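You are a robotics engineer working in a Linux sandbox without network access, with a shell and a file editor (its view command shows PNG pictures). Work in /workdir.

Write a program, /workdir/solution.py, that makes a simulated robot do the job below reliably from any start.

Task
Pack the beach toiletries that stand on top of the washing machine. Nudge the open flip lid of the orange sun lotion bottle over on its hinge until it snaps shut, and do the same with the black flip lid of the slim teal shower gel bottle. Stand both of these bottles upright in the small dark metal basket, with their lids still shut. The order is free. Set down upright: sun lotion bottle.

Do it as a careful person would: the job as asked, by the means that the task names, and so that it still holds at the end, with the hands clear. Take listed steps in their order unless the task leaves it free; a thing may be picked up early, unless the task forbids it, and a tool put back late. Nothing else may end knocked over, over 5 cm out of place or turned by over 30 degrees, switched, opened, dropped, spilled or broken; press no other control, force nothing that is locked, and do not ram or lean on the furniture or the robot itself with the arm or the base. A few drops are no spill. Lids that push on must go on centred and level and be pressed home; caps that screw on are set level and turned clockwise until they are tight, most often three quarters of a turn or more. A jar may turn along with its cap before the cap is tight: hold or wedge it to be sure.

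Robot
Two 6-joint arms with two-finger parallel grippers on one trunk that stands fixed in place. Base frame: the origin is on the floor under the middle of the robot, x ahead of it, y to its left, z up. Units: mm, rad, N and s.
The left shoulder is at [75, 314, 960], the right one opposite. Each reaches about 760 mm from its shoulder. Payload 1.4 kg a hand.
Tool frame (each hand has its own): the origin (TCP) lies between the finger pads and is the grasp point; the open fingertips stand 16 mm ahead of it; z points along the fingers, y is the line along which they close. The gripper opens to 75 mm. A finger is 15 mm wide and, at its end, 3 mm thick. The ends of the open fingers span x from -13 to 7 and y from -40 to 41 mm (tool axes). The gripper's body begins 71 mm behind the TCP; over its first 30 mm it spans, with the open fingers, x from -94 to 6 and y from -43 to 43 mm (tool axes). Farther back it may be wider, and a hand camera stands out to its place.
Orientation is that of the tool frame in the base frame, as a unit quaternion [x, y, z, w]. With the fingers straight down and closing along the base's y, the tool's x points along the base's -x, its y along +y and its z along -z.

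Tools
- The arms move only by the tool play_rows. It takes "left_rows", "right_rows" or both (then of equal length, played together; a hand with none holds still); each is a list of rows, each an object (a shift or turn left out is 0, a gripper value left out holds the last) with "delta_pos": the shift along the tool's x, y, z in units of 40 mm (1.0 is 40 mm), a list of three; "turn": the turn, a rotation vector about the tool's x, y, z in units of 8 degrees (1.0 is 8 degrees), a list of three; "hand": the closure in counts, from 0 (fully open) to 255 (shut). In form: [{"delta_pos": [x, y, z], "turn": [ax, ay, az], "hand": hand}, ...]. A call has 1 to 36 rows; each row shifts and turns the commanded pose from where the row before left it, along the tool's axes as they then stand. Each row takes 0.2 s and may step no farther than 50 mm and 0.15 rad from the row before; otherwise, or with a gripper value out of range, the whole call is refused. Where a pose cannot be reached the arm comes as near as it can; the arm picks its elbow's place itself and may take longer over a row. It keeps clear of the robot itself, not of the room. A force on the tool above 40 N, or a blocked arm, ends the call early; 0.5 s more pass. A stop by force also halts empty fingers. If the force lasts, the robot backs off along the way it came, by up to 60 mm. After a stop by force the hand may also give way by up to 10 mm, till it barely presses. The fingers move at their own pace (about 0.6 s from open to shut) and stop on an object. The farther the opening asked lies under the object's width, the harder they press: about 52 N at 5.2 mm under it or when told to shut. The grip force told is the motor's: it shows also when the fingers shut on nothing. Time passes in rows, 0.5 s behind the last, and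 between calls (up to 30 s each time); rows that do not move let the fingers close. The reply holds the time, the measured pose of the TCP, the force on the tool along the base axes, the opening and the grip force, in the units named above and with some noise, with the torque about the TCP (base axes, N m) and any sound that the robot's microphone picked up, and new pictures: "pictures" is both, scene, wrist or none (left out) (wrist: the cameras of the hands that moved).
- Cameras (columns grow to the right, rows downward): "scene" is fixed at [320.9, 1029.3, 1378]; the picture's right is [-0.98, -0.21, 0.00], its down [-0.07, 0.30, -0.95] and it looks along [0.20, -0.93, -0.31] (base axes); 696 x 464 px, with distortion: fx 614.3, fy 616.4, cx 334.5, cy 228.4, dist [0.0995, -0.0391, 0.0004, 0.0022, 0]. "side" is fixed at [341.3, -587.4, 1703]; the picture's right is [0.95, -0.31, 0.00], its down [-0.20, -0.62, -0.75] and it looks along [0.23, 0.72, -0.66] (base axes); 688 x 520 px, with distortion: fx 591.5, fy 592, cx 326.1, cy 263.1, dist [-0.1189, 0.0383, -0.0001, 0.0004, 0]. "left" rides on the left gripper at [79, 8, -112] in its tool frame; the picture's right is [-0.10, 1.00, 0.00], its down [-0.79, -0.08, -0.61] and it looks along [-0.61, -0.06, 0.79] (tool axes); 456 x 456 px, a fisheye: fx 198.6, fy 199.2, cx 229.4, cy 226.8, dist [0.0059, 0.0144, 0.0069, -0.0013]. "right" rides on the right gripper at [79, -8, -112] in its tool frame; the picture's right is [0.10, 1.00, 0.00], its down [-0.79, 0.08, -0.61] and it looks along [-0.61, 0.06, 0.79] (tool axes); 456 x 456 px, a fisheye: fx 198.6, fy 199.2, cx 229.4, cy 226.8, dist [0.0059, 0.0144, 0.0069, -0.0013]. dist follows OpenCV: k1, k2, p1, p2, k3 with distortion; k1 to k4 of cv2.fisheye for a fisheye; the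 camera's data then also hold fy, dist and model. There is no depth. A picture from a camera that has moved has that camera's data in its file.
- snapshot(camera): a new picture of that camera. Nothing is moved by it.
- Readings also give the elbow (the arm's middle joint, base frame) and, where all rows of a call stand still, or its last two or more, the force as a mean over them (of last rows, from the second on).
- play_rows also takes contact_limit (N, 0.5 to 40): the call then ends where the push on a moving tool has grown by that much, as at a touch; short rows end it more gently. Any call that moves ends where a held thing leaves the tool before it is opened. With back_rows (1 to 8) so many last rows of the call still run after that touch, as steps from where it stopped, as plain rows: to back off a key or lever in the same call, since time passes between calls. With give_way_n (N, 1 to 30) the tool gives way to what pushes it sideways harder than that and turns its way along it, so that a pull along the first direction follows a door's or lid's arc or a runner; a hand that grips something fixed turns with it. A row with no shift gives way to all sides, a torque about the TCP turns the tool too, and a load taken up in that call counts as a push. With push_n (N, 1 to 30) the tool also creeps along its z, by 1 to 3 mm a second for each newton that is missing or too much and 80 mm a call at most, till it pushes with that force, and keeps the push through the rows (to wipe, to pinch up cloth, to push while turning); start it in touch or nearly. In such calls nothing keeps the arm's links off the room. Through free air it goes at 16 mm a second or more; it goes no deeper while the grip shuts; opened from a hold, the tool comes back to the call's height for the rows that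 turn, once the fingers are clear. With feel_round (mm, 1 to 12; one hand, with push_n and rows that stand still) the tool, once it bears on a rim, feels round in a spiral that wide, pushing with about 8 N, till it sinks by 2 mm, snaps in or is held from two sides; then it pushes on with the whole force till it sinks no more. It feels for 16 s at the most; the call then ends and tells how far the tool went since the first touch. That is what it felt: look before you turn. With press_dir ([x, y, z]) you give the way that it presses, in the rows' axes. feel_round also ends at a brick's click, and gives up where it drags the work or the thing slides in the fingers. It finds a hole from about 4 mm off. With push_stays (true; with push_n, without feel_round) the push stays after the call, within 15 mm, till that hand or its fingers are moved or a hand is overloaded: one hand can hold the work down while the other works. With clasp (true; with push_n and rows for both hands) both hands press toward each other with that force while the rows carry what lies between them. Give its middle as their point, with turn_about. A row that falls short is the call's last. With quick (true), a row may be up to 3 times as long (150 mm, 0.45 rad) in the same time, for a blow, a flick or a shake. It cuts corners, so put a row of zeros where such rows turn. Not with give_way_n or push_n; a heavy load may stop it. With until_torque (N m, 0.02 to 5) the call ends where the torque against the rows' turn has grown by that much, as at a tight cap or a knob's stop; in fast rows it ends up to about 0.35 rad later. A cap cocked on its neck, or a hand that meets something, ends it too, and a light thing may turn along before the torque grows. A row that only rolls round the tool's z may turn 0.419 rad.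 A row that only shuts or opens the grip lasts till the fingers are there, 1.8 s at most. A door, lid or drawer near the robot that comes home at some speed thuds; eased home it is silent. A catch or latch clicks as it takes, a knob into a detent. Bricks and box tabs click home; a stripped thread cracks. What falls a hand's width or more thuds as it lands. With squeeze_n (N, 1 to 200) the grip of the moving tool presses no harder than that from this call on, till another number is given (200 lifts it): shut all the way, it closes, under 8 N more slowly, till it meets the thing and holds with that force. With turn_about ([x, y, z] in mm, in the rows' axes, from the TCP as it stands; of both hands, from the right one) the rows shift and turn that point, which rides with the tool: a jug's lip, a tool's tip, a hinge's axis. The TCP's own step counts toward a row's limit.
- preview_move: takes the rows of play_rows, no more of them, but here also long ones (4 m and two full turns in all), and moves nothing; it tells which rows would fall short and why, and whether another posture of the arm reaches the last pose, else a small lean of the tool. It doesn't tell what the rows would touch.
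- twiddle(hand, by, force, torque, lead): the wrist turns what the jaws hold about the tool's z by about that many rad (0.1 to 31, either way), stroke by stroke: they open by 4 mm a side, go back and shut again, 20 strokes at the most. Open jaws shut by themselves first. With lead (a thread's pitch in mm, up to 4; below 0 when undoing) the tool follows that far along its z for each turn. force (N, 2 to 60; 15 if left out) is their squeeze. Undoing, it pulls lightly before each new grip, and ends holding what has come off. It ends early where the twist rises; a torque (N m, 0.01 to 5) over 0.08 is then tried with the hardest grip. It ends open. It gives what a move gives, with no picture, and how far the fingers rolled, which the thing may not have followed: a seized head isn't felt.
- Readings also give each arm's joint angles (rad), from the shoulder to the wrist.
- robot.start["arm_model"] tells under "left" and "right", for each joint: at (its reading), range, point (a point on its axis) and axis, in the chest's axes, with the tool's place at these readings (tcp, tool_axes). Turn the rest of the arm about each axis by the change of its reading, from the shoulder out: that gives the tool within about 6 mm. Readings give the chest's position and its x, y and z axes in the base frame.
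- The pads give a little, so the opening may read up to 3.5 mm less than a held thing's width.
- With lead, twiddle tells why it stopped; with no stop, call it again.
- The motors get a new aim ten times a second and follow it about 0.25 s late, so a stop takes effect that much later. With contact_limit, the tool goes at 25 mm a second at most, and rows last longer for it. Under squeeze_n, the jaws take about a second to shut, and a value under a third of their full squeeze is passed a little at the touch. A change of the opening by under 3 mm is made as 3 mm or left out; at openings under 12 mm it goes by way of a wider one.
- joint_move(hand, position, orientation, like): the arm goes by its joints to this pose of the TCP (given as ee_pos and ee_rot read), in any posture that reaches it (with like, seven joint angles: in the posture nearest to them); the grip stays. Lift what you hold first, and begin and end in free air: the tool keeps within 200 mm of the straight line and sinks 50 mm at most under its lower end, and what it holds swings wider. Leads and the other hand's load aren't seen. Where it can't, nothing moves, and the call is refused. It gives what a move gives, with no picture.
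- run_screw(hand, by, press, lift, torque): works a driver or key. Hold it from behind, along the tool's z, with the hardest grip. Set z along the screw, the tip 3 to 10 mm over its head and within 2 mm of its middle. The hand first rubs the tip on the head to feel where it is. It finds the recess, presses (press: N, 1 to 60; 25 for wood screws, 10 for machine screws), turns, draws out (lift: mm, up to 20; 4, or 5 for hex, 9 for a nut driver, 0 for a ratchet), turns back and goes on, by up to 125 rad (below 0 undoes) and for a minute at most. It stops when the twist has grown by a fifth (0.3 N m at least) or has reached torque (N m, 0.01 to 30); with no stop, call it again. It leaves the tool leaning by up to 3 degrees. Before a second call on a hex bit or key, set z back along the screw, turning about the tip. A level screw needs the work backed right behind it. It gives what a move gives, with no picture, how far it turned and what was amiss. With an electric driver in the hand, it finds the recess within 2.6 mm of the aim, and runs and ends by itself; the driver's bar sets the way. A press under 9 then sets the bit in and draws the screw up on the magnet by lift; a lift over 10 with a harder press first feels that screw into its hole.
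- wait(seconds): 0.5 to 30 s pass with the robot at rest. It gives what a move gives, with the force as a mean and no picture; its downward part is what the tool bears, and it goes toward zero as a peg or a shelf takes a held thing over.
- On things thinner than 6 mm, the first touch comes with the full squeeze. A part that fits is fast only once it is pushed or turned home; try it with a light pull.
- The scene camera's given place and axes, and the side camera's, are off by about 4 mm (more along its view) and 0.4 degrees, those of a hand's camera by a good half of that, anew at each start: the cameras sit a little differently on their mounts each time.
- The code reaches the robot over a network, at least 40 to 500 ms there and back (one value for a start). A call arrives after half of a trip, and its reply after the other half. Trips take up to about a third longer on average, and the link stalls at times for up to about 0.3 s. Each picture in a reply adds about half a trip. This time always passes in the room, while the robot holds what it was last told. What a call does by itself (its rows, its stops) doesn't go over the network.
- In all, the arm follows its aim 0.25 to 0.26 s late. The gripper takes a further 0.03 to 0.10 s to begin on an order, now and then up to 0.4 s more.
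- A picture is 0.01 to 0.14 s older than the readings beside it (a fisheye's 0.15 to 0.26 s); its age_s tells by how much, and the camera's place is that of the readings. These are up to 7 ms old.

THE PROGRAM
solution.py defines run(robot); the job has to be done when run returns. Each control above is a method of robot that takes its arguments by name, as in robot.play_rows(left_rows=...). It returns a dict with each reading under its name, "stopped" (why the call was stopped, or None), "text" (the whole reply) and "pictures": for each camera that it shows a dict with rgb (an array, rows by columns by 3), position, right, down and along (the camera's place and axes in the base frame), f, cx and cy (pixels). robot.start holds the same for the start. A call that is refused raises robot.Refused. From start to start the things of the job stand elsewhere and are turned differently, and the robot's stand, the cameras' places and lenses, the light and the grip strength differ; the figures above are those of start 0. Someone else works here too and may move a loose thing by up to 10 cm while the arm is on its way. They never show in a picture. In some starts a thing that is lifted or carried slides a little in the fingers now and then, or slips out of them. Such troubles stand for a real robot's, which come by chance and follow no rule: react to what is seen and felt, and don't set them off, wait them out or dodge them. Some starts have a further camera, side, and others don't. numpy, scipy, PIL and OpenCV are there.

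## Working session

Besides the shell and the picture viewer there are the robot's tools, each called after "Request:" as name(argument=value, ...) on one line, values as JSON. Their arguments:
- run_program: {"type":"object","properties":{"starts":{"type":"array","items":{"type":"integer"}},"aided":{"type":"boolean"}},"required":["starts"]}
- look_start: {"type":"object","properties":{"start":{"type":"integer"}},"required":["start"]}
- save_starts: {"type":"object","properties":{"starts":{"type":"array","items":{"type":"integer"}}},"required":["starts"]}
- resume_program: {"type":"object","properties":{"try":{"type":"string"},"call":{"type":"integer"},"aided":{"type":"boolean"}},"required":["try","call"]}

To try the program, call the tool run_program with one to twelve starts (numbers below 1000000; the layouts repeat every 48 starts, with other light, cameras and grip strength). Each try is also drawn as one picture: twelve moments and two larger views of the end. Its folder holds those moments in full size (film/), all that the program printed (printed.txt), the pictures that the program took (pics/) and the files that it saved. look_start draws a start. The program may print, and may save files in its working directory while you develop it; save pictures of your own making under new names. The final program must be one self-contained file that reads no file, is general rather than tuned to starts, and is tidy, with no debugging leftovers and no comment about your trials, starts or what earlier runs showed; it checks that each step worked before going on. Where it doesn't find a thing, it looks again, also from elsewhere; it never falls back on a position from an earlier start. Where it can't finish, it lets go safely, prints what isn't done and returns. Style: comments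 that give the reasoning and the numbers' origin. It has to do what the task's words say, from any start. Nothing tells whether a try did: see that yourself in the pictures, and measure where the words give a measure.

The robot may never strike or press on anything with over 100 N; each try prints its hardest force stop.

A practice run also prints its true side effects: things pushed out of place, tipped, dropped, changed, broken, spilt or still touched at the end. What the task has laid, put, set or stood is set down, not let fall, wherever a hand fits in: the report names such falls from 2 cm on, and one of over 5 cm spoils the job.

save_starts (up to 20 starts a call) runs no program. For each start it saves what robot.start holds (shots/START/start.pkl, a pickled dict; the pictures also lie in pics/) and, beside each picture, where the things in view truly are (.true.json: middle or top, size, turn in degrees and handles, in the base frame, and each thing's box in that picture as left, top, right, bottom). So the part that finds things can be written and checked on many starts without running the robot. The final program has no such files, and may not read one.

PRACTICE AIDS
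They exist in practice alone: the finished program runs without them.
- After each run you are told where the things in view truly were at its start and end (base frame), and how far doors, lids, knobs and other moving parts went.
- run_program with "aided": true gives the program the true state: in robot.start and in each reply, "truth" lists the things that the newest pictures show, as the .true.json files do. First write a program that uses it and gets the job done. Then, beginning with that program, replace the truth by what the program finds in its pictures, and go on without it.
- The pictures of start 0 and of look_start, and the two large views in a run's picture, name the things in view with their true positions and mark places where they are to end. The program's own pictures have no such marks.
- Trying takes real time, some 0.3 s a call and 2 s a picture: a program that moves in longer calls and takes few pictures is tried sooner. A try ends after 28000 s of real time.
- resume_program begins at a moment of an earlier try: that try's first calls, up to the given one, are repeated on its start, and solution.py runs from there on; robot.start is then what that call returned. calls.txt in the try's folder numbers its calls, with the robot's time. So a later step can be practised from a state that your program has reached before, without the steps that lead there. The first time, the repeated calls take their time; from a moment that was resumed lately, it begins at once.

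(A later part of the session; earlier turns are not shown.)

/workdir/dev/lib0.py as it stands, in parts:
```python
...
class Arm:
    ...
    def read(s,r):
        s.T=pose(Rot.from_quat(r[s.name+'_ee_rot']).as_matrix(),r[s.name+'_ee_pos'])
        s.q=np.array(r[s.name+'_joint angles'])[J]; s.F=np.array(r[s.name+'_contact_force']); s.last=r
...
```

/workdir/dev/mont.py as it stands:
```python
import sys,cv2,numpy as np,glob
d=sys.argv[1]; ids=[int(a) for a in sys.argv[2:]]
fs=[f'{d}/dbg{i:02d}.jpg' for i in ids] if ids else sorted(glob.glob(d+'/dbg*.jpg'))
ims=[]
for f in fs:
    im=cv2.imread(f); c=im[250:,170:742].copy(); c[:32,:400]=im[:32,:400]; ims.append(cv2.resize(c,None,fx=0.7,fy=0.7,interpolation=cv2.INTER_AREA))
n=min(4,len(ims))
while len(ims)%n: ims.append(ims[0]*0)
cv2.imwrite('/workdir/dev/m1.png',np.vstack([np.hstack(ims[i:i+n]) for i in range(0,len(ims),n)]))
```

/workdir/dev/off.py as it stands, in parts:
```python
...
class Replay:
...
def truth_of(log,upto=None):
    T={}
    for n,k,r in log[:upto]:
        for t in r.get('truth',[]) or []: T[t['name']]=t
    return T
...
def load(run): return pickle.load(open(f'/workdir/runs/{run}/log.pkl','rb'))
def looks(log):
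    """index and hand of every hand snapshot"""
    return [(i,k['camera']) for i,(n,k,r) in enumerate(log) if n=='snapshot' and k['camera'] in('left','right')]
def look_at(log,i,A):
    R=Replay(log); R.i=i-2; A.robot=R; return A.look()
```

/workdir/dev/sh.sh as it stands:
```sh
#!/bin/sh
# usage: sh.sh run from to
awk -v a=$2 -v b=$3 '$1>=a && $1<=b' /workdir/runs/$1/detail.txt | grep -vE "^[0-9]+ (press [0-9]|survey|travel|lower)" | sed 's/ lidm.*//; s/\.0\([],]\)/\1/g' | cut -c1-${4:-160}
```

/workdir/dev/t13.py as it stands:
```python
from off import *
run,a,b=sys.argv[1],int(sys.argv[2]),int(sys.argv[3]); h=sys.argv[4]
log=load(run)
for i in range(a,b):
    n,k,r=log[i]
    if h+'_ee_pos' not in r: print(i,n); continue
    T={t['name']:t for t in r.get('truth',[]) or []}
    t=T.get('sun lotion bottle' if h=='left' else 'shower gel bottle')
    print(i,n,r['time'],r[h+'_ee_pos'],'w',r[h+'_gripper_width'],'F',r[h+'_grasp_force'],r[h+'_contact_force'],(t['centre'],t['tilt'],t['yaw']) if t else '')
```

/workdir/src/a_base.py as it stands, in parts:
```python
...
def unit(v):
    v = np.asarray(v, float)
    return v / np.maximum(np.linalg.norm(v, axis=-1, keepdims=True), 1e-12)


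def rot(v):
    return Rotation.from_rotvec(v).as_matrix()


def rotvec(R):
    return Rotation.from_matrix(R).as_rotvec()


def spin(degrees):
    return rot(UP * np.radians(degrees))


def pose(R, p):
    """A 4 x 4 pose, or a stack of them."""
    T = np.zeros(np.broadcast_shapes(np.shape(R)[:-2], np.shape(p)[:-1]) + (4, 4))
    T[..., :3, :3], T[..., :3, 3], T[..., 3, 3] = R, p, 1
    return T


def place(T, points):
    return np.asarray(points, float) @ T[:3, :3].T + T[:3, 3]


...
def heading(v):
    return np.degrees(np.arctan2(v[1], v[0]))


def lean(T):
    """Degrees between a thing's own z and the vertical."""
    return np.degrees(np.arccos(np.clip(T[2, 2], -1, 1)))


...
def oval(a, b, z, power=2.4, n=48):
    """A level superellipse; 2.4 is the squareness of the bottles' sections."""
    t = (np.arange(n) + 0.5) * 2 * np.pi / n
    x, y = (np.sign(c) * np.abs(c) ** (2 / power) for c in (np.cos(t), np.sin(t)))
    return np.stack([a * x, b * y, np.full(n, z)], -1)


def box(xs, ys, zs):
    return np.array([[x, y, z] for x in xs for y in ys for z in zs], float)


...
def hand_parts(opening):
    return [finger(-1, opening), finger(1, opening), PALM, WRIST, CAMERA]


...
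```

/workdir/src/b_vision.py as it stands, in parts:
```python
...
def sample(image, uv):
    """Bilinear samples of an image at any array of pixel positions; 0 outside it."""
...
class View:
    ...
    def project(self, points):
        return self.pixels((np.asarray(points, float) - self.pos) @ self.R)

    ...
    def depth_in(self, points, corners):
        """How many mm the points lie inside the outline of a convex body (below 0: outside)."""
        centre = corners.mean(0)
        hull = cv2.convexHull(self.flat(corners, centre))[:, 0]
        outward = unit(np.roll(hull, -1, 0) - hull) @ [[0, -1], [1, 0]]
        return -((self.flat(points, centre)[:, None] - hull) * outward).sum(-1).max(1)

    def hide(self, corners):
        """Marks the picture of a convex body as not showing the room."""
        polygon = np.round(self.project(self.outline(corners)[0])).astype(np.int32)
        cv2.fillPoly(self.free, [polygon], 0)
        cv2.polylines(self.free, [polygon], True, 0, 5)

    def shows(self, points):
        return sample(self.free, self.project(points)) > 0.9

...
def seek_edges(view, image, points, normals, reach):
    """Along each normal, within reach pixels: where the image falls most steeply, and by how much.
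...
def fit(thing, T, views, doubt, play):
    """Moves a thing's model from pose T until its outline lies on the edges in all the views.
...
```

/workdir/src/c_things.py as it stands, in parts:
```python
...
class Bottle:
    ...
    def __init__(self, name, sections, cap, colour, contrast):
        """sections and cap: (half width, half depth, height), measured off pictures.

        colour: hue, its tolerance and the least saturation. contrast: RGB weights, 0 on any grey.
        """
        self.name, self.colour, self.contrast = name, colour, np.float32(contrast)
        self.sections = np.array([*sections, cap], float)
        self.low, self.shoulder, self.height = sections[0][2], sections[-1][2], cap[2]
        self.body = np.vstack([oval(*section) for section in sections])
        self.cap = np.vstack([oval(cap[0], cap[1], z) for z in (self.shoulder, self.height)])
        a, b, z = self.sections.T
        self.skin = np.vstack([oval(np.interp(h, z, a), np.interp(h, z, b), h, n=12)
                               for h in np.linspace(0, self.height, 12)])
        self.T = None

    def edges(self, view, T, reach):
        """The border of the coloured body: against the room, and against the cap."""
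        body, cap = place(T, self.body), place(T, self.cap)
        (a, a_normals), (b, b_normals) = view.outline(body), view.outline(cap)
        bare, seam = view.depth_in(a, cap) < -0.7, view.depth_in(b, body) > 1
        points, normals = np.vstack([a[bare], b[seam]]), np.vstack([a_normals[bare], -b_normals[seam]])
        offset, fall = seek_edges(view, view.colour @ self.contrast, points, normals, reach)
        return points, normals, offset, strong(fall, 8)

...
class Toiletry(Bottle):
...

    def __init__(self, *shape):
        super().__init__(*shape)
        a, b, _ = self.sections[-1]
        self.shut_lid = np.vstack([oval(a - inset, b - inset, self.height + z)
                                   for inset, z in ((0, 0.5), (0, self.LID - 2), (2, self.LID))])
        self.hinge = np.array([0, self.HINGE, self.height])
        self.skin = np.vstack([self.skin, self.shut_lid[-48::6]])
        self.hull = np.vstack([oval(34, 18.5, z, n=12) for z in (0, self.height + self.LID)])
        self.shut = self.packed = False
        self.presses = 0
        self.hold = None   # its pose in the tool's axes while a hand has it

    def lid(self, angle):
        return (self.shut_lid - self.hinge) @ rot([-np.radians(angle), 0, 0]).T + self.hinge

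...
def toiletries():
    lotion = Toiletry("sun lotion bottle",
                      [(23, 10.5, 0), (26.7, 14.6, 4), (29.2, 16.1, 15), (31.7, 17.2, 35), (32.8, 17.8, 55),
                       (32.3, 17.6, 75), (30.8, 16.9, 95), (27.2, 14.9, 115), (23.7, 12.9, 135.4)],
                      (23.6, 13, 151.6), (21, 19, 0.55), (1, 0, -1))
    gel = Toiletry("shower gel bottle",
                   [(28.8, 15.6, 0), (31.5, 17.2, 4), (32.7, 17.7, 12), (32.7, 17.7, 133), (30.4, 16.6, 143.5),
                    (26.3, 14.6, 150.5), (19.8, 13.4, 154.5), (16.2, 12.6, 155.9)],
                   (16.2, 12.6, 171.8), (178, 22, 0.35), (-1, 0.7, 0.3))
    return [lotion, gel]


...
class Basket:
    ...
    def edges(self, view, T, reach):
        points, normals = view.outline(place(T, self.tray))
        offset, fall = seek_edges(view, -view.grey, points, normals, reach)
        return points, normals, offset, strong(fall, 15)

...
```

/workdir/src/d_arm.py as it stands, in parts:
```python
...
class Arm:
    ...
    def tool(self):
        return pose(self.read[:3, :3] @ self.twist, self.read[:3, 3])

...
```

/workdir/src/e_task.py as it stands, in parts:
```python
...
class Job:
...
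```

```bash
cd /workdir; python3 dev/t13.py 022_start3 244 257 right | cut -c1-130; python3 dev/t13.py 022_start3 286 306 right | cut -c1-130; python3 dev/mont.py runs/022_start0 18 19 20 29; cp dev/m1.png dev/m2.png; python3 dev/mont.py runs/022_start3 28 31 32 33; python3 -c "
import cv2,numpy as np
cv2.imwrite('dev/m1.png',np.vstack([cv2.imread('dev/m2.png'),cv2.imread('dev/m1.png')]))"
```

```text
244 snapshot
245 play_rows 393.6 [526.1, -110.6, 975.0] w 58.0 F 26.2 [0.4, 0.2, -0.3] ([517.0, -118.0, 936.0], 0, -94.0)
246 wait 395.1 [526.1, -110.6, 975.0] w 58.0 F 26.1 [0.5, 0.1, -0.5] ([517.0, -118.0, 936.0], 0, -94.0)
247 snapshot
248 play_rows 397.6 [524.6, -111.9, 975.3] w 58.0 F 26.2 [0.4, 0.4, -2.2] ([515.0, -119.0, 936.0], 1, -94.0)
249 play_rows 399.8 [527.6, -111.0, 1008.0] w 44.5 F 0.0 [-1.7, -0.8, -0.6] ([507.0, -122.0, 936.0], 0, -98.0)
250 play_rows 401.7 [528.9, -110.5, 1008.2] w 28.3 F 31.6 [-0.1, 0.8, 2.7] ([508.0, -123.0, 936.0], 0, -98.0)
251 play_rows 403.5 [530.2, -108.8, 1007.7] w 28.3 F 31.5 [-3.6, -1.9, 2.3] ([510.0, -122.0, 936.0], 0, -98.0)
252 play_rows 405.4 [530.3, -108.8, 1007.3] w 28.3 F 31.0 [-2.1, -1.5, 6.9] ([510.0, -122.0, 936.0], 0, -98.0)
253 play_rows 406.9 [527.0, -111.0, 991.2] w 56.3 F 0.2 [0.6, 0.9, 1.4] ([510.0, -122.0, 936.0], 0, -98.0)
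254 play_rows 408.5 [508.4, -120.3, 981.2] w 56.3 F 0.7 [4.1, 2.2, -0.7] ([503.0, -125.0, 937.0], 4, -100.0)
255 play_rows 410.5 [491.0, -134.3, 1007.6] w 56.3 F 0.1 [4.4, 2.3, 1.1] ([508.0, -127.0, 936.0], 0, -103.0)
256 play_rows 412.3 [467.5, -148.7, 1018.6] w 56.3 F 0.0 [3.9, 2.3, -1.0] ([508.0, -127.0, 936.0], 0, -103.0)
286 snapshot
287 play_rows 465.0 [519.6, -119.8, 977.0] w 29.1 F 31.8 [-1.4, -0.4, 0.0] ([506.0, -130.0, 936.0], 0, -148.0)
288 wait 466.5 [519.6, -119.7, 976.9] w 29.1 F 31.4 [-2.6, -2.0, 1.3] ([506.0, -130.0, 936.0], 0, -148.0)
289 snapshot
290 play_rows 468.9 [519.7, -119.9, 977.3] w 29.1 F 32.5 [-1.1, -0.3, -2.6] ([505.0, -130.0, 936.0], 1, -148.0)
291 play_rows 471.0 [515.1, -122.4, 982.8] w 29.1 F 32.2 [4.5, 1.8, -3.0] ([498.0, -132.0, 941.0], 4, -148.0)
292 play_rows 473.7 [520.9, -119.7, 1025.5] w 24.9 F 29.7 [-3.9, -0.9, -5.9] ([486.0, -125.0, 951.0], 10, -159.0)
293 wait 475.2 [520.9, -119.4, 1025.8] w 24.6 F 30.3 [0.2, -0.7, -5.0] ([486.0, -126.0, 952.0], 10, -159.0)
294 snapshot
295 play_rows 478.3 [517.2, -120.2, 1020.4] w 24.6 F 29.5 [4.7, 0.9, -0.5] ([483.0, -127.0, 946.0], 10, -159.0)
296 play_rows 480.4 [515.2, -121.7, 1012.8] w 24.6 F 29.7 [2.5, 0.3, 1.0] ([481.0, -127.0, 939.0], 9, -158.0)
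297 play_rows 482.5 [516.5, -119.0, 1011.9] w 24.6 F 29.5 [-1.9, -1.7, -1.3] ([484.0, -125.0, 937.0], 9, -158.0)
298 play_rows 484.5 [518.4, -119.7, 1011.3] w 24.6 F 29.8 [-2.8, -0.1, 0.4] ([486.0, -124.0, 937.0], 9, -158.0)
299 play_rows 486.6 [519.7, -119.1, 1010.8] w 24.6 F 29.7 [-1.9, -0.7, 2.7] ([487.0, -123.0, 937.0], 9, -158.0)
300 play_rows 488.0 [518.9, -118.8, 1008.9] w 52.6 F 0.3 [-1.6, -0.9, 2.7] ([476.0, -122.0, 935.0], 8, -159.0)
301 play_rows 489.7 [503.4, -127.8, 1001.2] w 52.6 F 0.1 [3.8, 1.0, -0.4] ([468.0, -126.0, 933.0], 12, -158.0)
302 play_rows 491.8 [482.2, -141.9, 1021.9] w 52.6 F 0.1 [2.2, 1.9, -0.9] ([330.0, -52.0, 256.0], 103, -166.0)
303 play_rows 493.6 [458.6, -156.3, 1034.0] w 52.6 F 0.0 [3.0, 1.4, 1.0] ([262.0, -37.0, 17.0], 91, -14.0)
304 play_rows 496.2 [398.7, -260.9, 1134.0] w 52.6 F 0.2 [-2.9, 2.2, -3.8] ([262.0, -37.0, 17.0], 91, -14.0)
305 wait 497.8 [398.8, -260.9, 1134.1] w 52.6 F 0.1 [-2.1, 0.8, -2.0] ([262.0, -37.0, 17.0], 91, -14.0)
```

View /workdir/dev/m1.png

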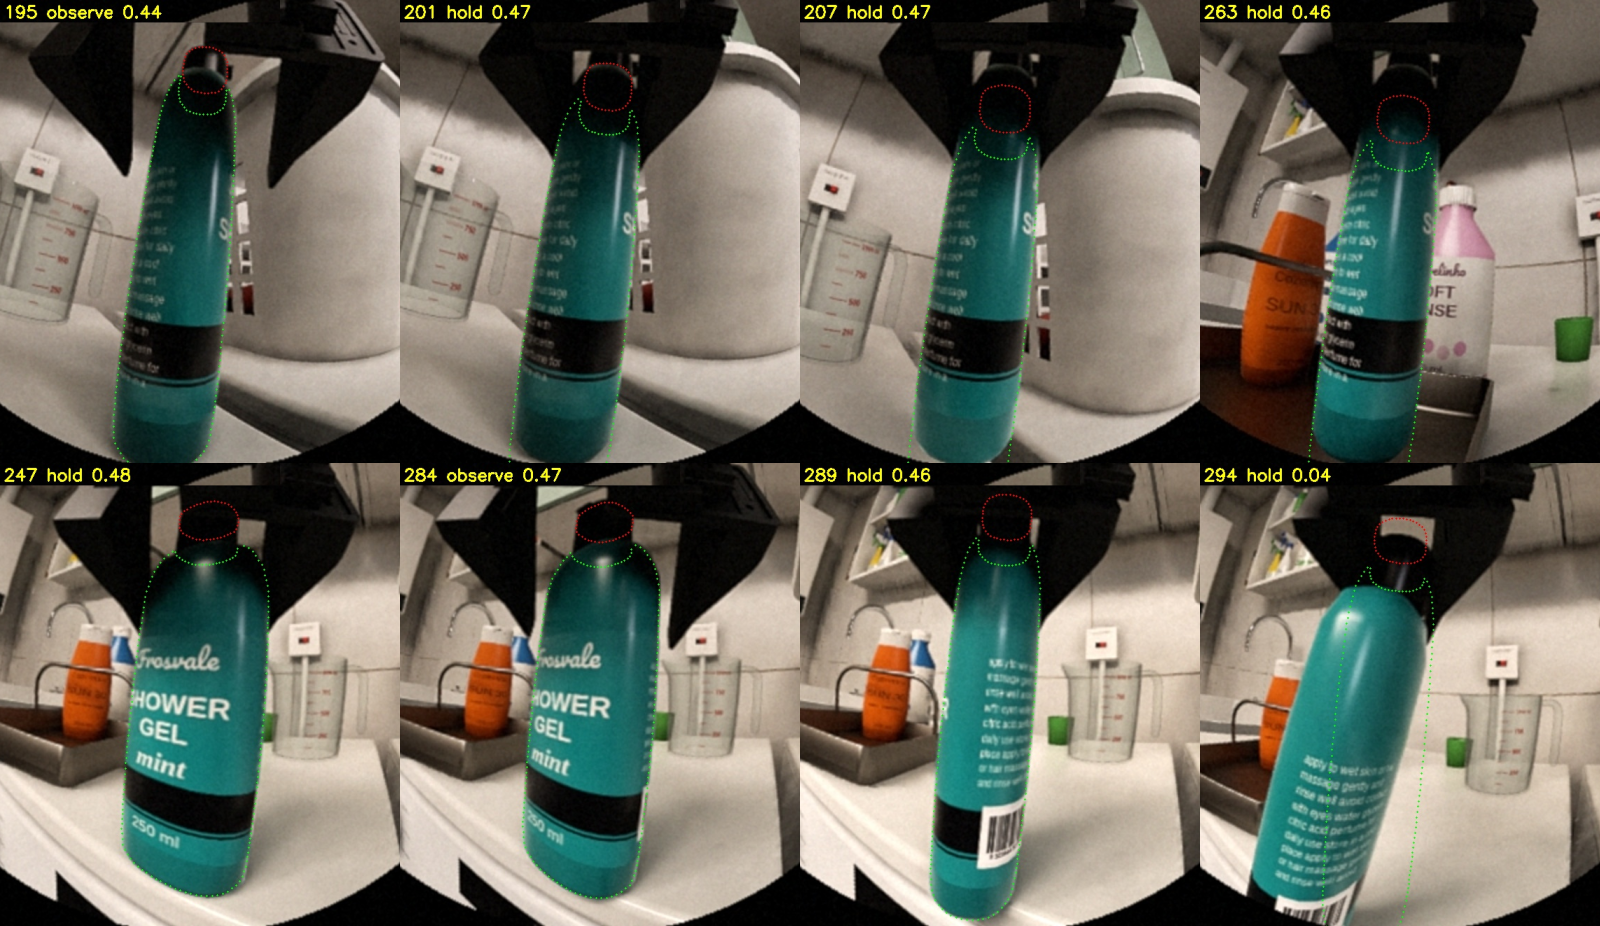

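```bash
cd /workdir; cat > dev/t15.py <<'E'
from off import *
# band profile of the teal from close, well fitted looks
for run,ids in (('022_start3',(221,225,239,272,284)),('022_start4',None)):
    log=load(run); J=Job(Replay(log)); A=J.arms[1]; b=J.bottles[1]
    if ids is None: ids=[int(l.split()[0]) for l in open(f'/workdir/runs/{run}/detail.txt') if 'observe sho' in l][2:5]
    for i in ids:
        v=look_at(log,i,A); t=truth_of(log,i+1)[b.name]
        T=pose(spin(t['yaw']),[*t['centre'][:2],850]); T=fit(b,T,[v],[10,10,10,.3,.3,3],.1)[0]
        zs=np.arange(2,70,1.0); prof=[]
        for z in zs:
            r=oval(32.7,17.7,z); P=place(T,r); n=unit(r*[1/32.7**2,1/17.7**2,0])@T[:3,:3].T
            use=(np.sum(n*unit(v.pos-P),1)>0.6)&v.shows(P)
            prof.append(np.median(sample(v.colour@b.contrast,v.project(P[use]))) if use.any() else 0)
        prof=np.array(prof); prof/=np.percentile(prof,80)
        print(run,i,''.join('#' if p<0.35 else '+' if p<0.65 else '.' for p in prof))
print(' '*14,''.join(str(int(z)//10) if z%10==0 else ' ' for z in zs))
E
python3 dev/t15.py; for r in 022_start0 022_start3 022_start4; do grep "hold s" runs/$r/detail.txt | awk '{for(i=1;i<=NF;i++) if($i=="foot") printf "%s:%d ", substr($3,1,2), $(i+1)} END {print ""}'; done; grep -h "watch" runs/022*/detail.txt | awk '{print $3,$4}' | sort | head -5; grep -h "survey" runs/022_start4/detail.txt | sed 's/ \[.*true tilt/ /' | cut -c1-130;  grep -h "observe" runs/022_start[034]/detail.txt | sed 's/.* lid \(.*\) dbg.* lidm/\1/' | sort | awk '{printf "%s | ", $0}' | sed 's/0\.//g'
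```

```text
022_start3 221 ++............................++###############+....................
022_start3 225 ++.............................+###############+....................
022_start3 239 #+...........................+.+###############+....................
022_start3 272 ++............................++###############+....................
022_start3 284 #+...........................+.+###############+....................
022_start4 193 #++++++.....................++################+.....................
022_start4 199 ##+++++......................++################.....................
022_start4 210 ##+++++++++.................+++################+....................
                       1         2         3         4         5         6         
su:850 su:901 su:902 su:897 su:896 su:896 su:894 su:854 sh:850 sh:897 sh:920 sh:917 sh:916 sh:940 sh:946 sh:937 sh:932 sh:935 sh:888 
su:850 su:898 su:900 su:896 su:897 su:895 su:894 su:897 su:900 su:895 su:898 su:897 su:896 su:896 su:885 su:897 su:854 sh:850 sh:850 sh:862 
su:850 su:901 su:898 su:893 su:886 su:885 su:880 su:853 sh:850 sh:902 sh:886 sh:895 sh:894 sh:911 sh:922 sh:924 sh:925 sh:926 sh:926 sh:929 sh:931 sh:925 sh:917 sh:854 
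[0.46] [0.57]
[0.58] [0.56]
[0.61] [0.57]
[0.61] [0.58]
[0.62] [0.57]
10 survey sun  0 foot 850.0 lid 80.0 lidm [[0.38, 0.6, 0.59, 0.71], [0.27, 0.22, 0.16, 0.2]]
10 survey sho  0 foot 850.0 lid 80.0 lidm [[0.65, 0.8, 0.72, 0.84], [0.51, 0.15, 0.08, 0.1]]
50 survey sun  0 foot 850.0 lid -0.0 lidm [[0.17, 0.24, 0.15, 0.34], [0.08, 0.23, 0.25, 0.22]]
50 survey sho  0 foot 850.0 lid 80.0 lidm [[0.66, 0.66, 0.62, 0.82], [0.17, 0.15, 0.06, 0.06]]
87 survey sun  0 foot 850.0 lid -0.0 lidm [[0.21, 0.12, 0.1, 0.35], [0.15, 0.22, 0.23, 0.16]]
87 survey sho  0 foot 850.0 lid -0.0 lidm [[0.15, 0.06, 0.12, 0.05], [0.31, 0.14, 0.03, 0.1]]
184 survey sun  0 foot 854.0 lid -0.0 lidm [[0.11, 0.13, 0.1, 0.35], [0.15, 0.11, 0.13, 0.21]]
184 survey sho  0 foot 850.0 lid -0.0 lidm [[0.19, 0.07, 0.05, 0.11], [0.34, 0.14, 0.07, 0.14]]
329 survey sun  0 foot 854.0 lid -0.0 lidm [[0.17, 0.22, 0.11, 0.25], [0.04, 0.21, 0.36, 0.22]]
329 survey sho  0 foot 854.0 lid -0.0 lidm [[0.21, 0.32, 0.1, 0.23], [0.2, 0.13, 0.07, 0.25]]
-0 [02, 18, 09, 19] | -0 [03, 06, 07, 16] | -0 [06, 09, 18, 01] | -0 [07, 14, 31, 27] | -0 [08, 0, 0, 0] | -0 [08, 02, 0, 08] | -0 [08, 08, 29, 79] | -0 [09, 23, 15, 49] | -0 [1, 12, 49, 07] | -0 [11, 17, 65, 25] | -0 [11, 22, 45, 18] | -0 [12, 04, 7, 29] | -0 [12, 06, 12, 81] | -0 [12, 15, 08, 29] | -0 [12, 15, 38, 22] | -0 [12, 17, 7, 43] | -0 [13, 05, 55, 29] | -0 [14, 07, 24, 36] | -0 [14, 21, 66, 15] | -0 [17, 14, 11, 57] | -0 [17, 15, 65, 39] | -0 [18, 15, 07, 05] | -0 [19, 18, 59, 22] | -0 [19, 2, 36, 31] | -0 [26, 16, 21, 67] | -0 [28, 12, 69, 43] | 80 [15, 28, 32, 15] | 80 [23, 12, 09, 19] | 80 [24, 12, 09, 07] | 80 [37, 15, 03, 29] | 80 [4, 06, 06, 09] | 80 [51, 11, 07, 19] | 80 [52, 1, 12, 13] | 80 [55, 13, 38, 23] | 80 [59, 08, 09, 1] | 80 [61, 1, 15, 18] | 80 [63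, 17, 13, 09] | 80 [64, 26, 41, 16] | 
```

```bash
cd /workdir; dev/sh.sh 022_start4 88 330 120 | grep -E "hold|plan|basket" | sed 's/ sh \[[^]]*\]//; s/yaw.*lean/lean/' | head -40;  dev/sh.sh 022_start3 88 200 120 | grep -E "hold|plan|basket" | sed 's/ sh \[[^]]*\]//; s/yaw.*lean/lean/' | cut -c1-90
```

```text
92 basket bas [605, 28, 843] err [9, -7] yaw -0
92 grasp plan 1.0 5.0 20 1.89
122 hold sun [600, 182, 852] err [-1, -1, 2] lean 2.6 true tilt 3 foot 850.0 lid 0.0 w[26.4, 0] dbg7
130 hold sun [600, 182, 903] err [1, 1, 2] lean 0.2 true tilt 0 foot 901.0 lid 0.0 w[26.4, 0] dbg8
130 place plan 1.00 [642, 60, 969] yaw -27
130 carry plan 16.39 [677.31, 119.59, 1014.54] [642.31, 59.59, 1014.54]
133 hold sun [619, 162, 901] err [0, -0, 2] lean 0.7 true tilt 1 foot 898.0 lid 0.0 w[26.4, 0] dbg9
138 hold sun [645, 140, 898] err [1, 1, 3] lean 1.1 true tilt 2 foot 893.0 lid 0.0 w[26.4, 0] dbg10
143 hold sun [671, 121, 891] err [0, -1, 4] lean 0.7 true tilt 2 foot 886.0 lid 0.0 w[26.4, 0] dbg11
148 hold sun [659, 96, 890] err [0, -2, 4] lean 1.0 true tilt 2 foot 885.0 lid 0.0 w[26.4, 0] dbg12
153 hold sun [630, 66, 886] err [1, -2, 6] lean 3.0 true tilt 0 foot 880.0 lid 0.0 w[26.4, 0] dbg13
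171 hold sun [637, 62, 859] err [1, -1, 4] lean 0.5 true tilt 4 foot 853.0 lid 0.0 w[26.4, 0] dbg14
184 basket bas [597, 40, 847] err [1, 5] yaw 1
189 basket bas [609, 38, 842] err [13, 3] yaw 0
189 grasp plan 0.95 -45.0 20 42.14
217 hold sho [650, -155, 851] err [4, -3, 1] lean 0.6 true tilt 0 foot 850.0 lid -0.0 w[54.3, 29.8] dbg19
222 hold sho [651, -153, 905] err [5, -3, 3] lean 0.8 true tilt 0 foot 902.0 lid -0.0 w[54.3, 29.8] dbg2
222 place plan 0.78 [629, 21, 970] yaw 62
222 carry plan 12.99 [628.98, -39, 1015.89] [628.98, 21, 1015.89]
225 hold sho [644, -146, 890] err [4, -2, 3] lean 1.3 true tilt 1 foot 886.0 lid -0.0 w[54.3, 29.8] dbg2
232 hold sho [638, -134, 898] err [5, -3, 3] lean 0.4 true tilt 0 foot 895.0 lid -0.0 w[54.3, 29.8] dbg2
237 hold sho [635, -124, 882] err [3, -3, -12] lean 0.3 true tilt 0 foot 894.0 lid -0.0 w[54.3, 29.8] db
245 hold sho [635, -119, 888] err [3, -3, -24] lean 0.0 true tilt 0 foot 911.0 lid -0.0 w[54.3, 29.8] db
252 hold sho [629, -108, 890] err [2, -4, -33] lean 0.8 true tilt 1 foot 922.0 lid -0.0 w[54.3, 29.8] db
261 hold sho [626, -98, 896] err [2, -3, -29] lean 1.1 true tilt 1 foot 924.0 lid -0.0 w[54.3, 29.6] dbg
266 hold sho [625, -91, 899] err [3, -4, -26] lean 0.4 true tilt 0 foot 925.0 lid -0.0 w[54.3, 29.6] dbg
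271 hold sho [623, -82, 902] err [4, -4, -26] lean 1.3 true tilt 1 foot 926.0 lid -0.0 w[54.3, 29.6] dbg
276 hold sho [625, -70, 893] err [5, -4, -34] lean 1.5 true tilt 1 foot 926.0 lid -0.0 w[54.3, 29.6] dbg
281 hold sho [621, -62, 890] err [2, -5, -39] lean 0.7 true tilt 0 foot 929.0 lid -0.0 w[54.3, 29.6] dbg
286 hold sho [622, -54, 897] err [5, -5, -34] lean 0.5 true tilt 0 foot 931.0 lid -0.0 w[54.3, 29.6] dbg
291 hold sho [620, -28, 897] err [2, -3, -28] lean 1.0 true tilt 0 foot 925.0 lid -0.0 w[54.3, 29.6] dbg
296 hold sho [620, 4, 892] err [3, -3, -25] lean 0.4 true tilt 0 foot 917.0 lid -0.0 w[54.3, 29.6] dbg33
316 hold sho [624, 6, 814] err [4, -4, -40] lean 0.5 true tilt 0 foot 854.0 lid -0.0 w[54.3, 29.4] dbg34
329 basket bas [603, 41, 848] err [7, 6] yaw -1
88 basket bas [593, 98, 851] err [6, -1] yaw -0
88 grasp plan 0.7 60.0 20 5.5
105 hold sun [562, 294, 850] err [-2, 2, -0] lean 3.4 true tilt 3 foot 850.0 lid 0.0 w[26.
111 hold sun [562, 295, 898] err [-2, 1, -1] lean 0.7 true tilt 1 foot 898.0 lid 0.0 w[26.
111 place plan 0.76 [641, 143, 977] yaw -41
111 carry plan 12.16 [676.15, 202.67, 1022.84] [641.15, 142.67, 1022.84]
114 hold sun [569, 290, 901] err [-1, 2, 0] lean 0.9 true tilt 1 foot 900.0 lid 0.0 w[26.9
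119 hold sun [578, 280, 898] err [-0, 4, 1] lean 0.3 true tilt 1 foot 896.0 lid 0.0 w[26.9
124 hold sun [586, 274, 899] err [-0, 4, 2] lean 0.5 true tilt 1 foot 897.0 lid 0.0 w[26.9
129 hold sun [595, 263, 898] err [-0, 4, 2] lean 1.2 true tilt 2 foot 895.0 lid 0.0 w[26.9
134 hold sun [603, 257, 899] err [0, 4, 4] lean 1.1 true tilt 1 foot 894.0 lid 0.0 w[26.9,
139 hold sun [614, 249, 902] err [0, 4, 3] lean 1.5 true tilt 2 foot 897.0 lid 0.0 w[26.9,
144 hold sun [620, 243, 904] err [1, 3, 4] lean 0.8 true tilt 1 foot 900.0 lid 0.0 w[26.9,
149 hold sun [633, 235, 900] err [-0, 4, 5] lean 0.7 true tilt 1 foot 895.0 lid 0.0 w[26.9
154 hold sun [647, 227, 903] err [1, 4, 4] lean 0.8 true tilt 1 foot 898.0 lid 0.0 w[26.9,
159 hold sun [654, 222, 902] err [1, 4, 5] lean 0.2 true tilt 1 foot 897.0 lid 0.0 w[26.9,
164 hold sun [662, 213, 903] err [1, 4, 5] lean 0.8 true tilt 1 foot 896.0 lid 0.0 w[26.9,
169 hold sun [674, 208, 902] err [1, 5, 6] lean 0.2 true tilt 1 foot 896.0 lid 0.0 w[26.9,
174 hold sun [655, 182, 892] err [-1, 2, 7] lean 1.6 true tilt 0 foot 885.0 lid 0.0 w[26.9
182 hold sun [638, 150, 905] err [-1, 2, 7] lean 0.5 true tilt 1 foot 897.0 lid 0.0 w[26.9
199 hold sun [642, 148, 861] err [-0, 4, 5] lean 1.3 true tilt 2 foot 854.0 lid 0.0 w[26.9
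```

```bash
cd /workdir; python3 - <<'E'
p='src/c_things.py'; s=open(p).read()
s=s.replace('''    def __init__(self, *shape):
        super().__init__(*shape)
        a, b, _ = self.sections[-1]
''','''    def __init__(self, *shape, band=None):
        """band: the heights between which a black label runs round the body."""
        super().__init__(*shape)
        self.band = band
        rings = np.array([self.ring(z, 16) for z in np.linspace(3, self.shoulder - 3, 28)])
        areas = np.cross((np.roll(rings, -1, 1) - np.roll(rings, 1, 1)) / 2, np.gradient(rings, axis=0))
        coloured = (rings[..., 2] < band[0]) | (rings[..., 2] > band[1]) if band else rings[..., 2] > 0
        self.patches, self.areas = rings[coloured], areas[coloured]
        a, b, _ = self.sections[-1]
''')
s=s.replace('''        a, b, z = self.sections.T
        self.skin = np.vstack([oval(np.interp(h, z, a), np.interp(h, z, b), h, n=12)
                               for h in np.linspace(0, self.height, 12)])
        self.T = None
''','''        self.skin = np.vstack([self.ring(z, 12) for z in np.linspace(0, self.height, 12)])
        self.T = None

    def ring(self, z, n):
        a, b, heights = self.sections.T
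        return oval(np.interp(z, heights, a), np.interp(z, heights, b), z, n=n)

    def outline(self, view, T):
        """The border of the coloured body: against the room, and against the cap."""
        body, cap = place(T, self.body), place(T, self.cap)
        (a, a_normals), (b, b_normals) = view.outline(body), view.outline(cap)
        bare, seam = view.depth_in(a, cap) < -0.7, view.depth_in(b, body) > 1
        return np.vstack([a[bare], b[seam]]), np.vstack([a_normals[bare], -b_normals[seam]])
''')
a=s.index('''        """The border of the coloured body: against the room, and against the cap."""''',s.index("def edges(self, view, T, reach)")); b=s.index("        offset, fall = seek_edges(view, view.colour @ self.contrast")
s=s[:a]+"        points, normals = self.outline(view, T)\n"+s[b:]
s=s.replace('''    def lid(self, angle):''','''    def outline(self, view, T):
        """With the band's upper edge, which tells the height of a bottle whose sides are straight."""
        points, normals = super().outline(view, T)
        if self.band is None:
            return points, normals
        ring = self.ring(self.band[1], 48)
        edge, along = place(T, ring), (np.roll(ring, -1, 0) - ring) @ T[:3, :3].T
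        facing = np.sum(unit(np.cross(along, T[:3, 2])) * unit(view.pos - edge), 1) > 0.4
        downward = unit(view.project(edge + 0.1 * along) - view.project(edge)) @ [[0, 1], [-1, 0]]
        return np.vstack([points, edge[facing]]), np.vstack([normals, downward[facing]])

    def cover(self, view, poses):
        """For each pose, the solid angle over which the body lies on its colour, less that on other colours.

        What is very dark may be the body in shadow, and counts neither way.
        """
        tint = view.tint(*self.colour)
        evidence = view.free * (tint - (1 - tint) * np.clip(view.hsv[..., 2] / 0.1 - 1, 0, 1))
        turns = np.swapaxes(poses[:, :3, :3], 1, 2)
        points = self.patches @ turns + poses[:, None, :3, 3]
        rays = view.pos - points
        seen = np.maximum(np.sum(self.areas @ turns * rays, -1), 0) / np.linalg.norm(rays, axis=-1) ** 3
        return np.sum(seen * sample(evidence, view.project(points)), 1)

    def find_held(self, views, tool, opening):
        """Its pose between the fingers, also where it has slid down or swung. The first view is that hand's."""
        T = tool @ self.hold
        if opening < 38:   # no wider than the bottles are deep: the fingers lie on the flat sides
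            T = T @ pose(spin(90 - (heading(T[:3, 0]) - heading(tool[:3, 2]) + 90) % 180), [0, 0, 0])
        swings = rot(np.radians(box([0], range(-18, 19, 6), range(-15, 16, 5))))
        slides = box(range(-8, 49, 8), [0], range(-16, 17, 8)) @ rot([0, np.radians(-20), 0]).T
        guesses = tool @ pose(swings[:, None], slides).reshape(-1, 4, 4) @ np.linalg.inv(tool) @ T
        fits = [fit(self, guess, views, [5, 5, 5, 3, 3, 6], [0.1, 8][:len(views)])
                for guess in (T, guesses[self.cover(views[0], guesses).argmax()])]
        kept, moved = self.cover(views[0], np.array([own[0] for _, own, _ in fits]))
        return fits[int(moved > kept + 0.05 * abs(kept))]

    def lid(self, angle):''')
s=s.replace("(16.2, 12.6, 171.8), (178, 22, 0.35), (-1, 0.7, 0.3))","(16.2, 12.6, 171.8), (178, 22, 0.35), (-1, 0.7, 0.3), band=(31.5, 48.8))")
open(p,'w').write(s)
E
cat > dev/t16.py <<'E'
from off import *
import time
exec(open('/workdir/dev/rec.py').read().split('DBG=[]')[0].split('class Rec')[0])
def wrap(a,m=360): return (a+m/2)%m-m/2
for run in sys.argv[1:]:
    log=load(run); J=Job(Replay(log)); L=looks(log)
    lines=[l.split() for l in open(f'/workdir/runs/{run}/detail.txt')]
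    out=''; last=None
    for l in lines:
        if l[1] not in('hold','observe'): continue
        i=int(l[0]); k=int(l[2]=='sho'); A=J.arms[k]; B=J.arms[1-k]; b=J.bottles[k]
        if l[1]=='observe': last=i; b.hold=None; continue
        if b.hold is None:
            v=look_at(log,last,A); t=truth_of(log,last+1)[b.name]
            T=fit(b,pose(spin(t['yaw']),[*t['centre'][:2],850]),[v],[10,10,10,.3,.3,3],.1)[0]; b.hold=np.linalg.inv(A.tool)@T; out+=f'\n{b.name[:3]}'
        views=[look_at(log,i,A)]
        if (i+2,B.name) in L:
            w=look_at(log,i+2,B)
            for part in hand_parts(A.opening): w.hide(place(A.tool,part))
            views.append(w)
        t0=time.time(); T,own,sh=b.find_held(views,A.tool,A.opening); b.hold=np.linalg.inv(A.tool)@T
        t=truth_of(log,i+1)[b.name]; e=(place(T,[0,0,b.height/2])-t['centre']).round().astype(int)
        out+=f' [{i} z{e[2]} l{lean(T):.0f}/{t["tilt"]} g{np.linalg.inv(b.hold)[2,3]:.0f} s{sh[0]*100:.0f}'+(f'/{sh[1]*100:.0f} i{(place(own[1],[0,0,b.height/2])-t["centre"])[2]:.0f}' if len(views)>1 else '')+']'
    print(run,out,round(time.time()-t0,1))
E
python3 dev/t16.py 022_start0 022_start3 022_start4 021_start3
```

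```text
022_start0 
sun [113 z8 l2/2 g123 s62] [121 z10 l1/1 g123 s66] [124 z8 l0/0 g124 s70/69 i-4] [129 z8 l1/1 g124 s73/76 i-4] [134 z8 l1/0 g124 s64/59 i-2] [139 z9 l1/1 g123 s60/39 i6] [144 z8 l1/1 g124 s69/79 i-4] [158 z8 l1/1 g123 s55]
sho [201 z-7 l1/1 g122 s45] [207 z-5 l1/0 g122 s57] [212 z-6 l0/0 g122 s47/79 i6] [217 z-5 l1/0 g122 s49/71 i6] [222 z-4 l1/1 g122 s50/86 i7] [229 z-5 l1/1 g122 s50/79 i5] [234 z-5 l1/1 g122 s48/75 i4] [239 z-5 l1/1 g122 s20/80 i4] [244 z-4 l1/1 g122 s45/68 i5] [249 z-3 l1/0 g121 s37/76 i7] [263 z-4 l1/0 g122 s49] 0.4
022_start3 
sun [105 z0 l3/3 g122 s58] [111 z0 l1/1 g122 s67] [114 z1 l1/1 g122 s64/44 i1] [119 z2 l1/1 g122 s61/80 i1] [124 z2 l1/1 g123 s64/76 i1] [129 z2 l1/2 g123 s62/87 i-2] [134 z3 l1/1 g123 s70/81 i-2] [139 z3 l2/2 g123 s66/69 i-2] [144 z4 l1/1 g122 s67/84 i-1] [149 z5 l1/1 g122 s60/81 i1] [154 z4 l1/1 g122 s69/73 i-2] [159 z6 l0/1 g121 s63/72 i0] [164 z6 l1/1 g121 s65/81 i-1] [169 z6 l0/1 g121 s64/73 i-2] [174 z6 l1/0 g121 s66/73 i-1] [182 z7 l0/1 g121 s69/84 i-2] [199 z5 l1/2 g121 s56]
sho [247 z2 l0/0 g123 s49]
sho [289 z3 l2/0 g124 s50] [294 z30 l10/10 g132 s49] 0.2
022_start4 
sun [122 z-2 l6/3 g125 s57] [130 z0 l3/0 g123 s56] [133 z-4 l7/1 g127 s49/28 i-6] [138 z0 l5/2 g124 s44/49 i-4] [143 z2 l2/2 g123 s48/74 i-5] [148 z3 l2/2 g122 s49/69 i-6] [153 z3 l1/0 g123 s46/61 i-2] [171 z4 l3/4 g121 s40]
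sho [217 z1 l1/0 g125 s48] [222 z-6 l1/0 g132 s25] [225 z-2 l2/1 g128 s52/66 i-3] [232 z-1 l1/0 g127 s58/56 i-3] [237 z-8 l19/0 g127 s16/19 i-1] [245 z-7 l18/0 g126 s22/29 i0] [252 z-8 l19/1 g126 s26/26 i0] [261 z-7 l19/1 g124 s27/16 i-0] [266 z-10 l6/0 g133 s31/46 i-3] [271 z-6 l2/1 g130 s44/60 i-1] [276 z-2 l1/1 g127 s54/50 i-2] [281 z-1 l1/0 g127 s59/60 i-4] [286 z0 l0/0 g126 s48/62 i-2] [291 z1 l0/0 g125 s50/51 i-2] [296 z1 l1/0 g125 s54/47 i-1] [316 z-1 l1/0 g127 s49] 0.2
021_start3 
sun [101 z0 l3/3 g123 s62] [111 z2 l3/4 g152 s71] [125 z13 l5/5 g149 s65]
sho [171 z2 l0/0 g121 s50] [176 z3 l1/1 g121 s49] [182 z6 l1/0 g121 s56] 0.2
```

```bash
cd /workdir; cat > dev/t17.py <<'E'
from off import *
ims=[];ev=[]
for run,i,k in (('022_start4',122,0),('022_start4',222,1),('022_start4',237,1),('022_start3',294,1)):
    log=load(run); J=Job(Replay(log)); A=J.arms[k]; b=J.bottles[k]; v=look_at(log,i,A)
    tint=v.tint(*b.colour); e=v.free*(tint-(1-tint)*np.clip(v.hsv[...,2]/0.1-1,0,1))
    ims.append(np.ascontiguousarray(v.rgb[::-1,::-1,::-1][120:,60:400])); ev.append(cv2.cvtColor(np.uint8(127+127*e)[::-1,::-1][120:,60:400].copy(),cv2.COLOR_GRAY2BGR))
    print(run,i,np.degrees(rotvec(A.twist)).round(1))
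cv2.imwrite('dev/m1.png',np.vstack([np.hstack(ims),np.hstack(ev)]))
E
python3 dev/t17.py
```

```text
022_start4 122 [-0.1  0.6  3.1]
022_start4 222 [-0.7 -1.   1.8]
022_start4 237 [-0.5 -1.4  1.1]
022_start3 294 [-0.6  0.4 -3.7]
```

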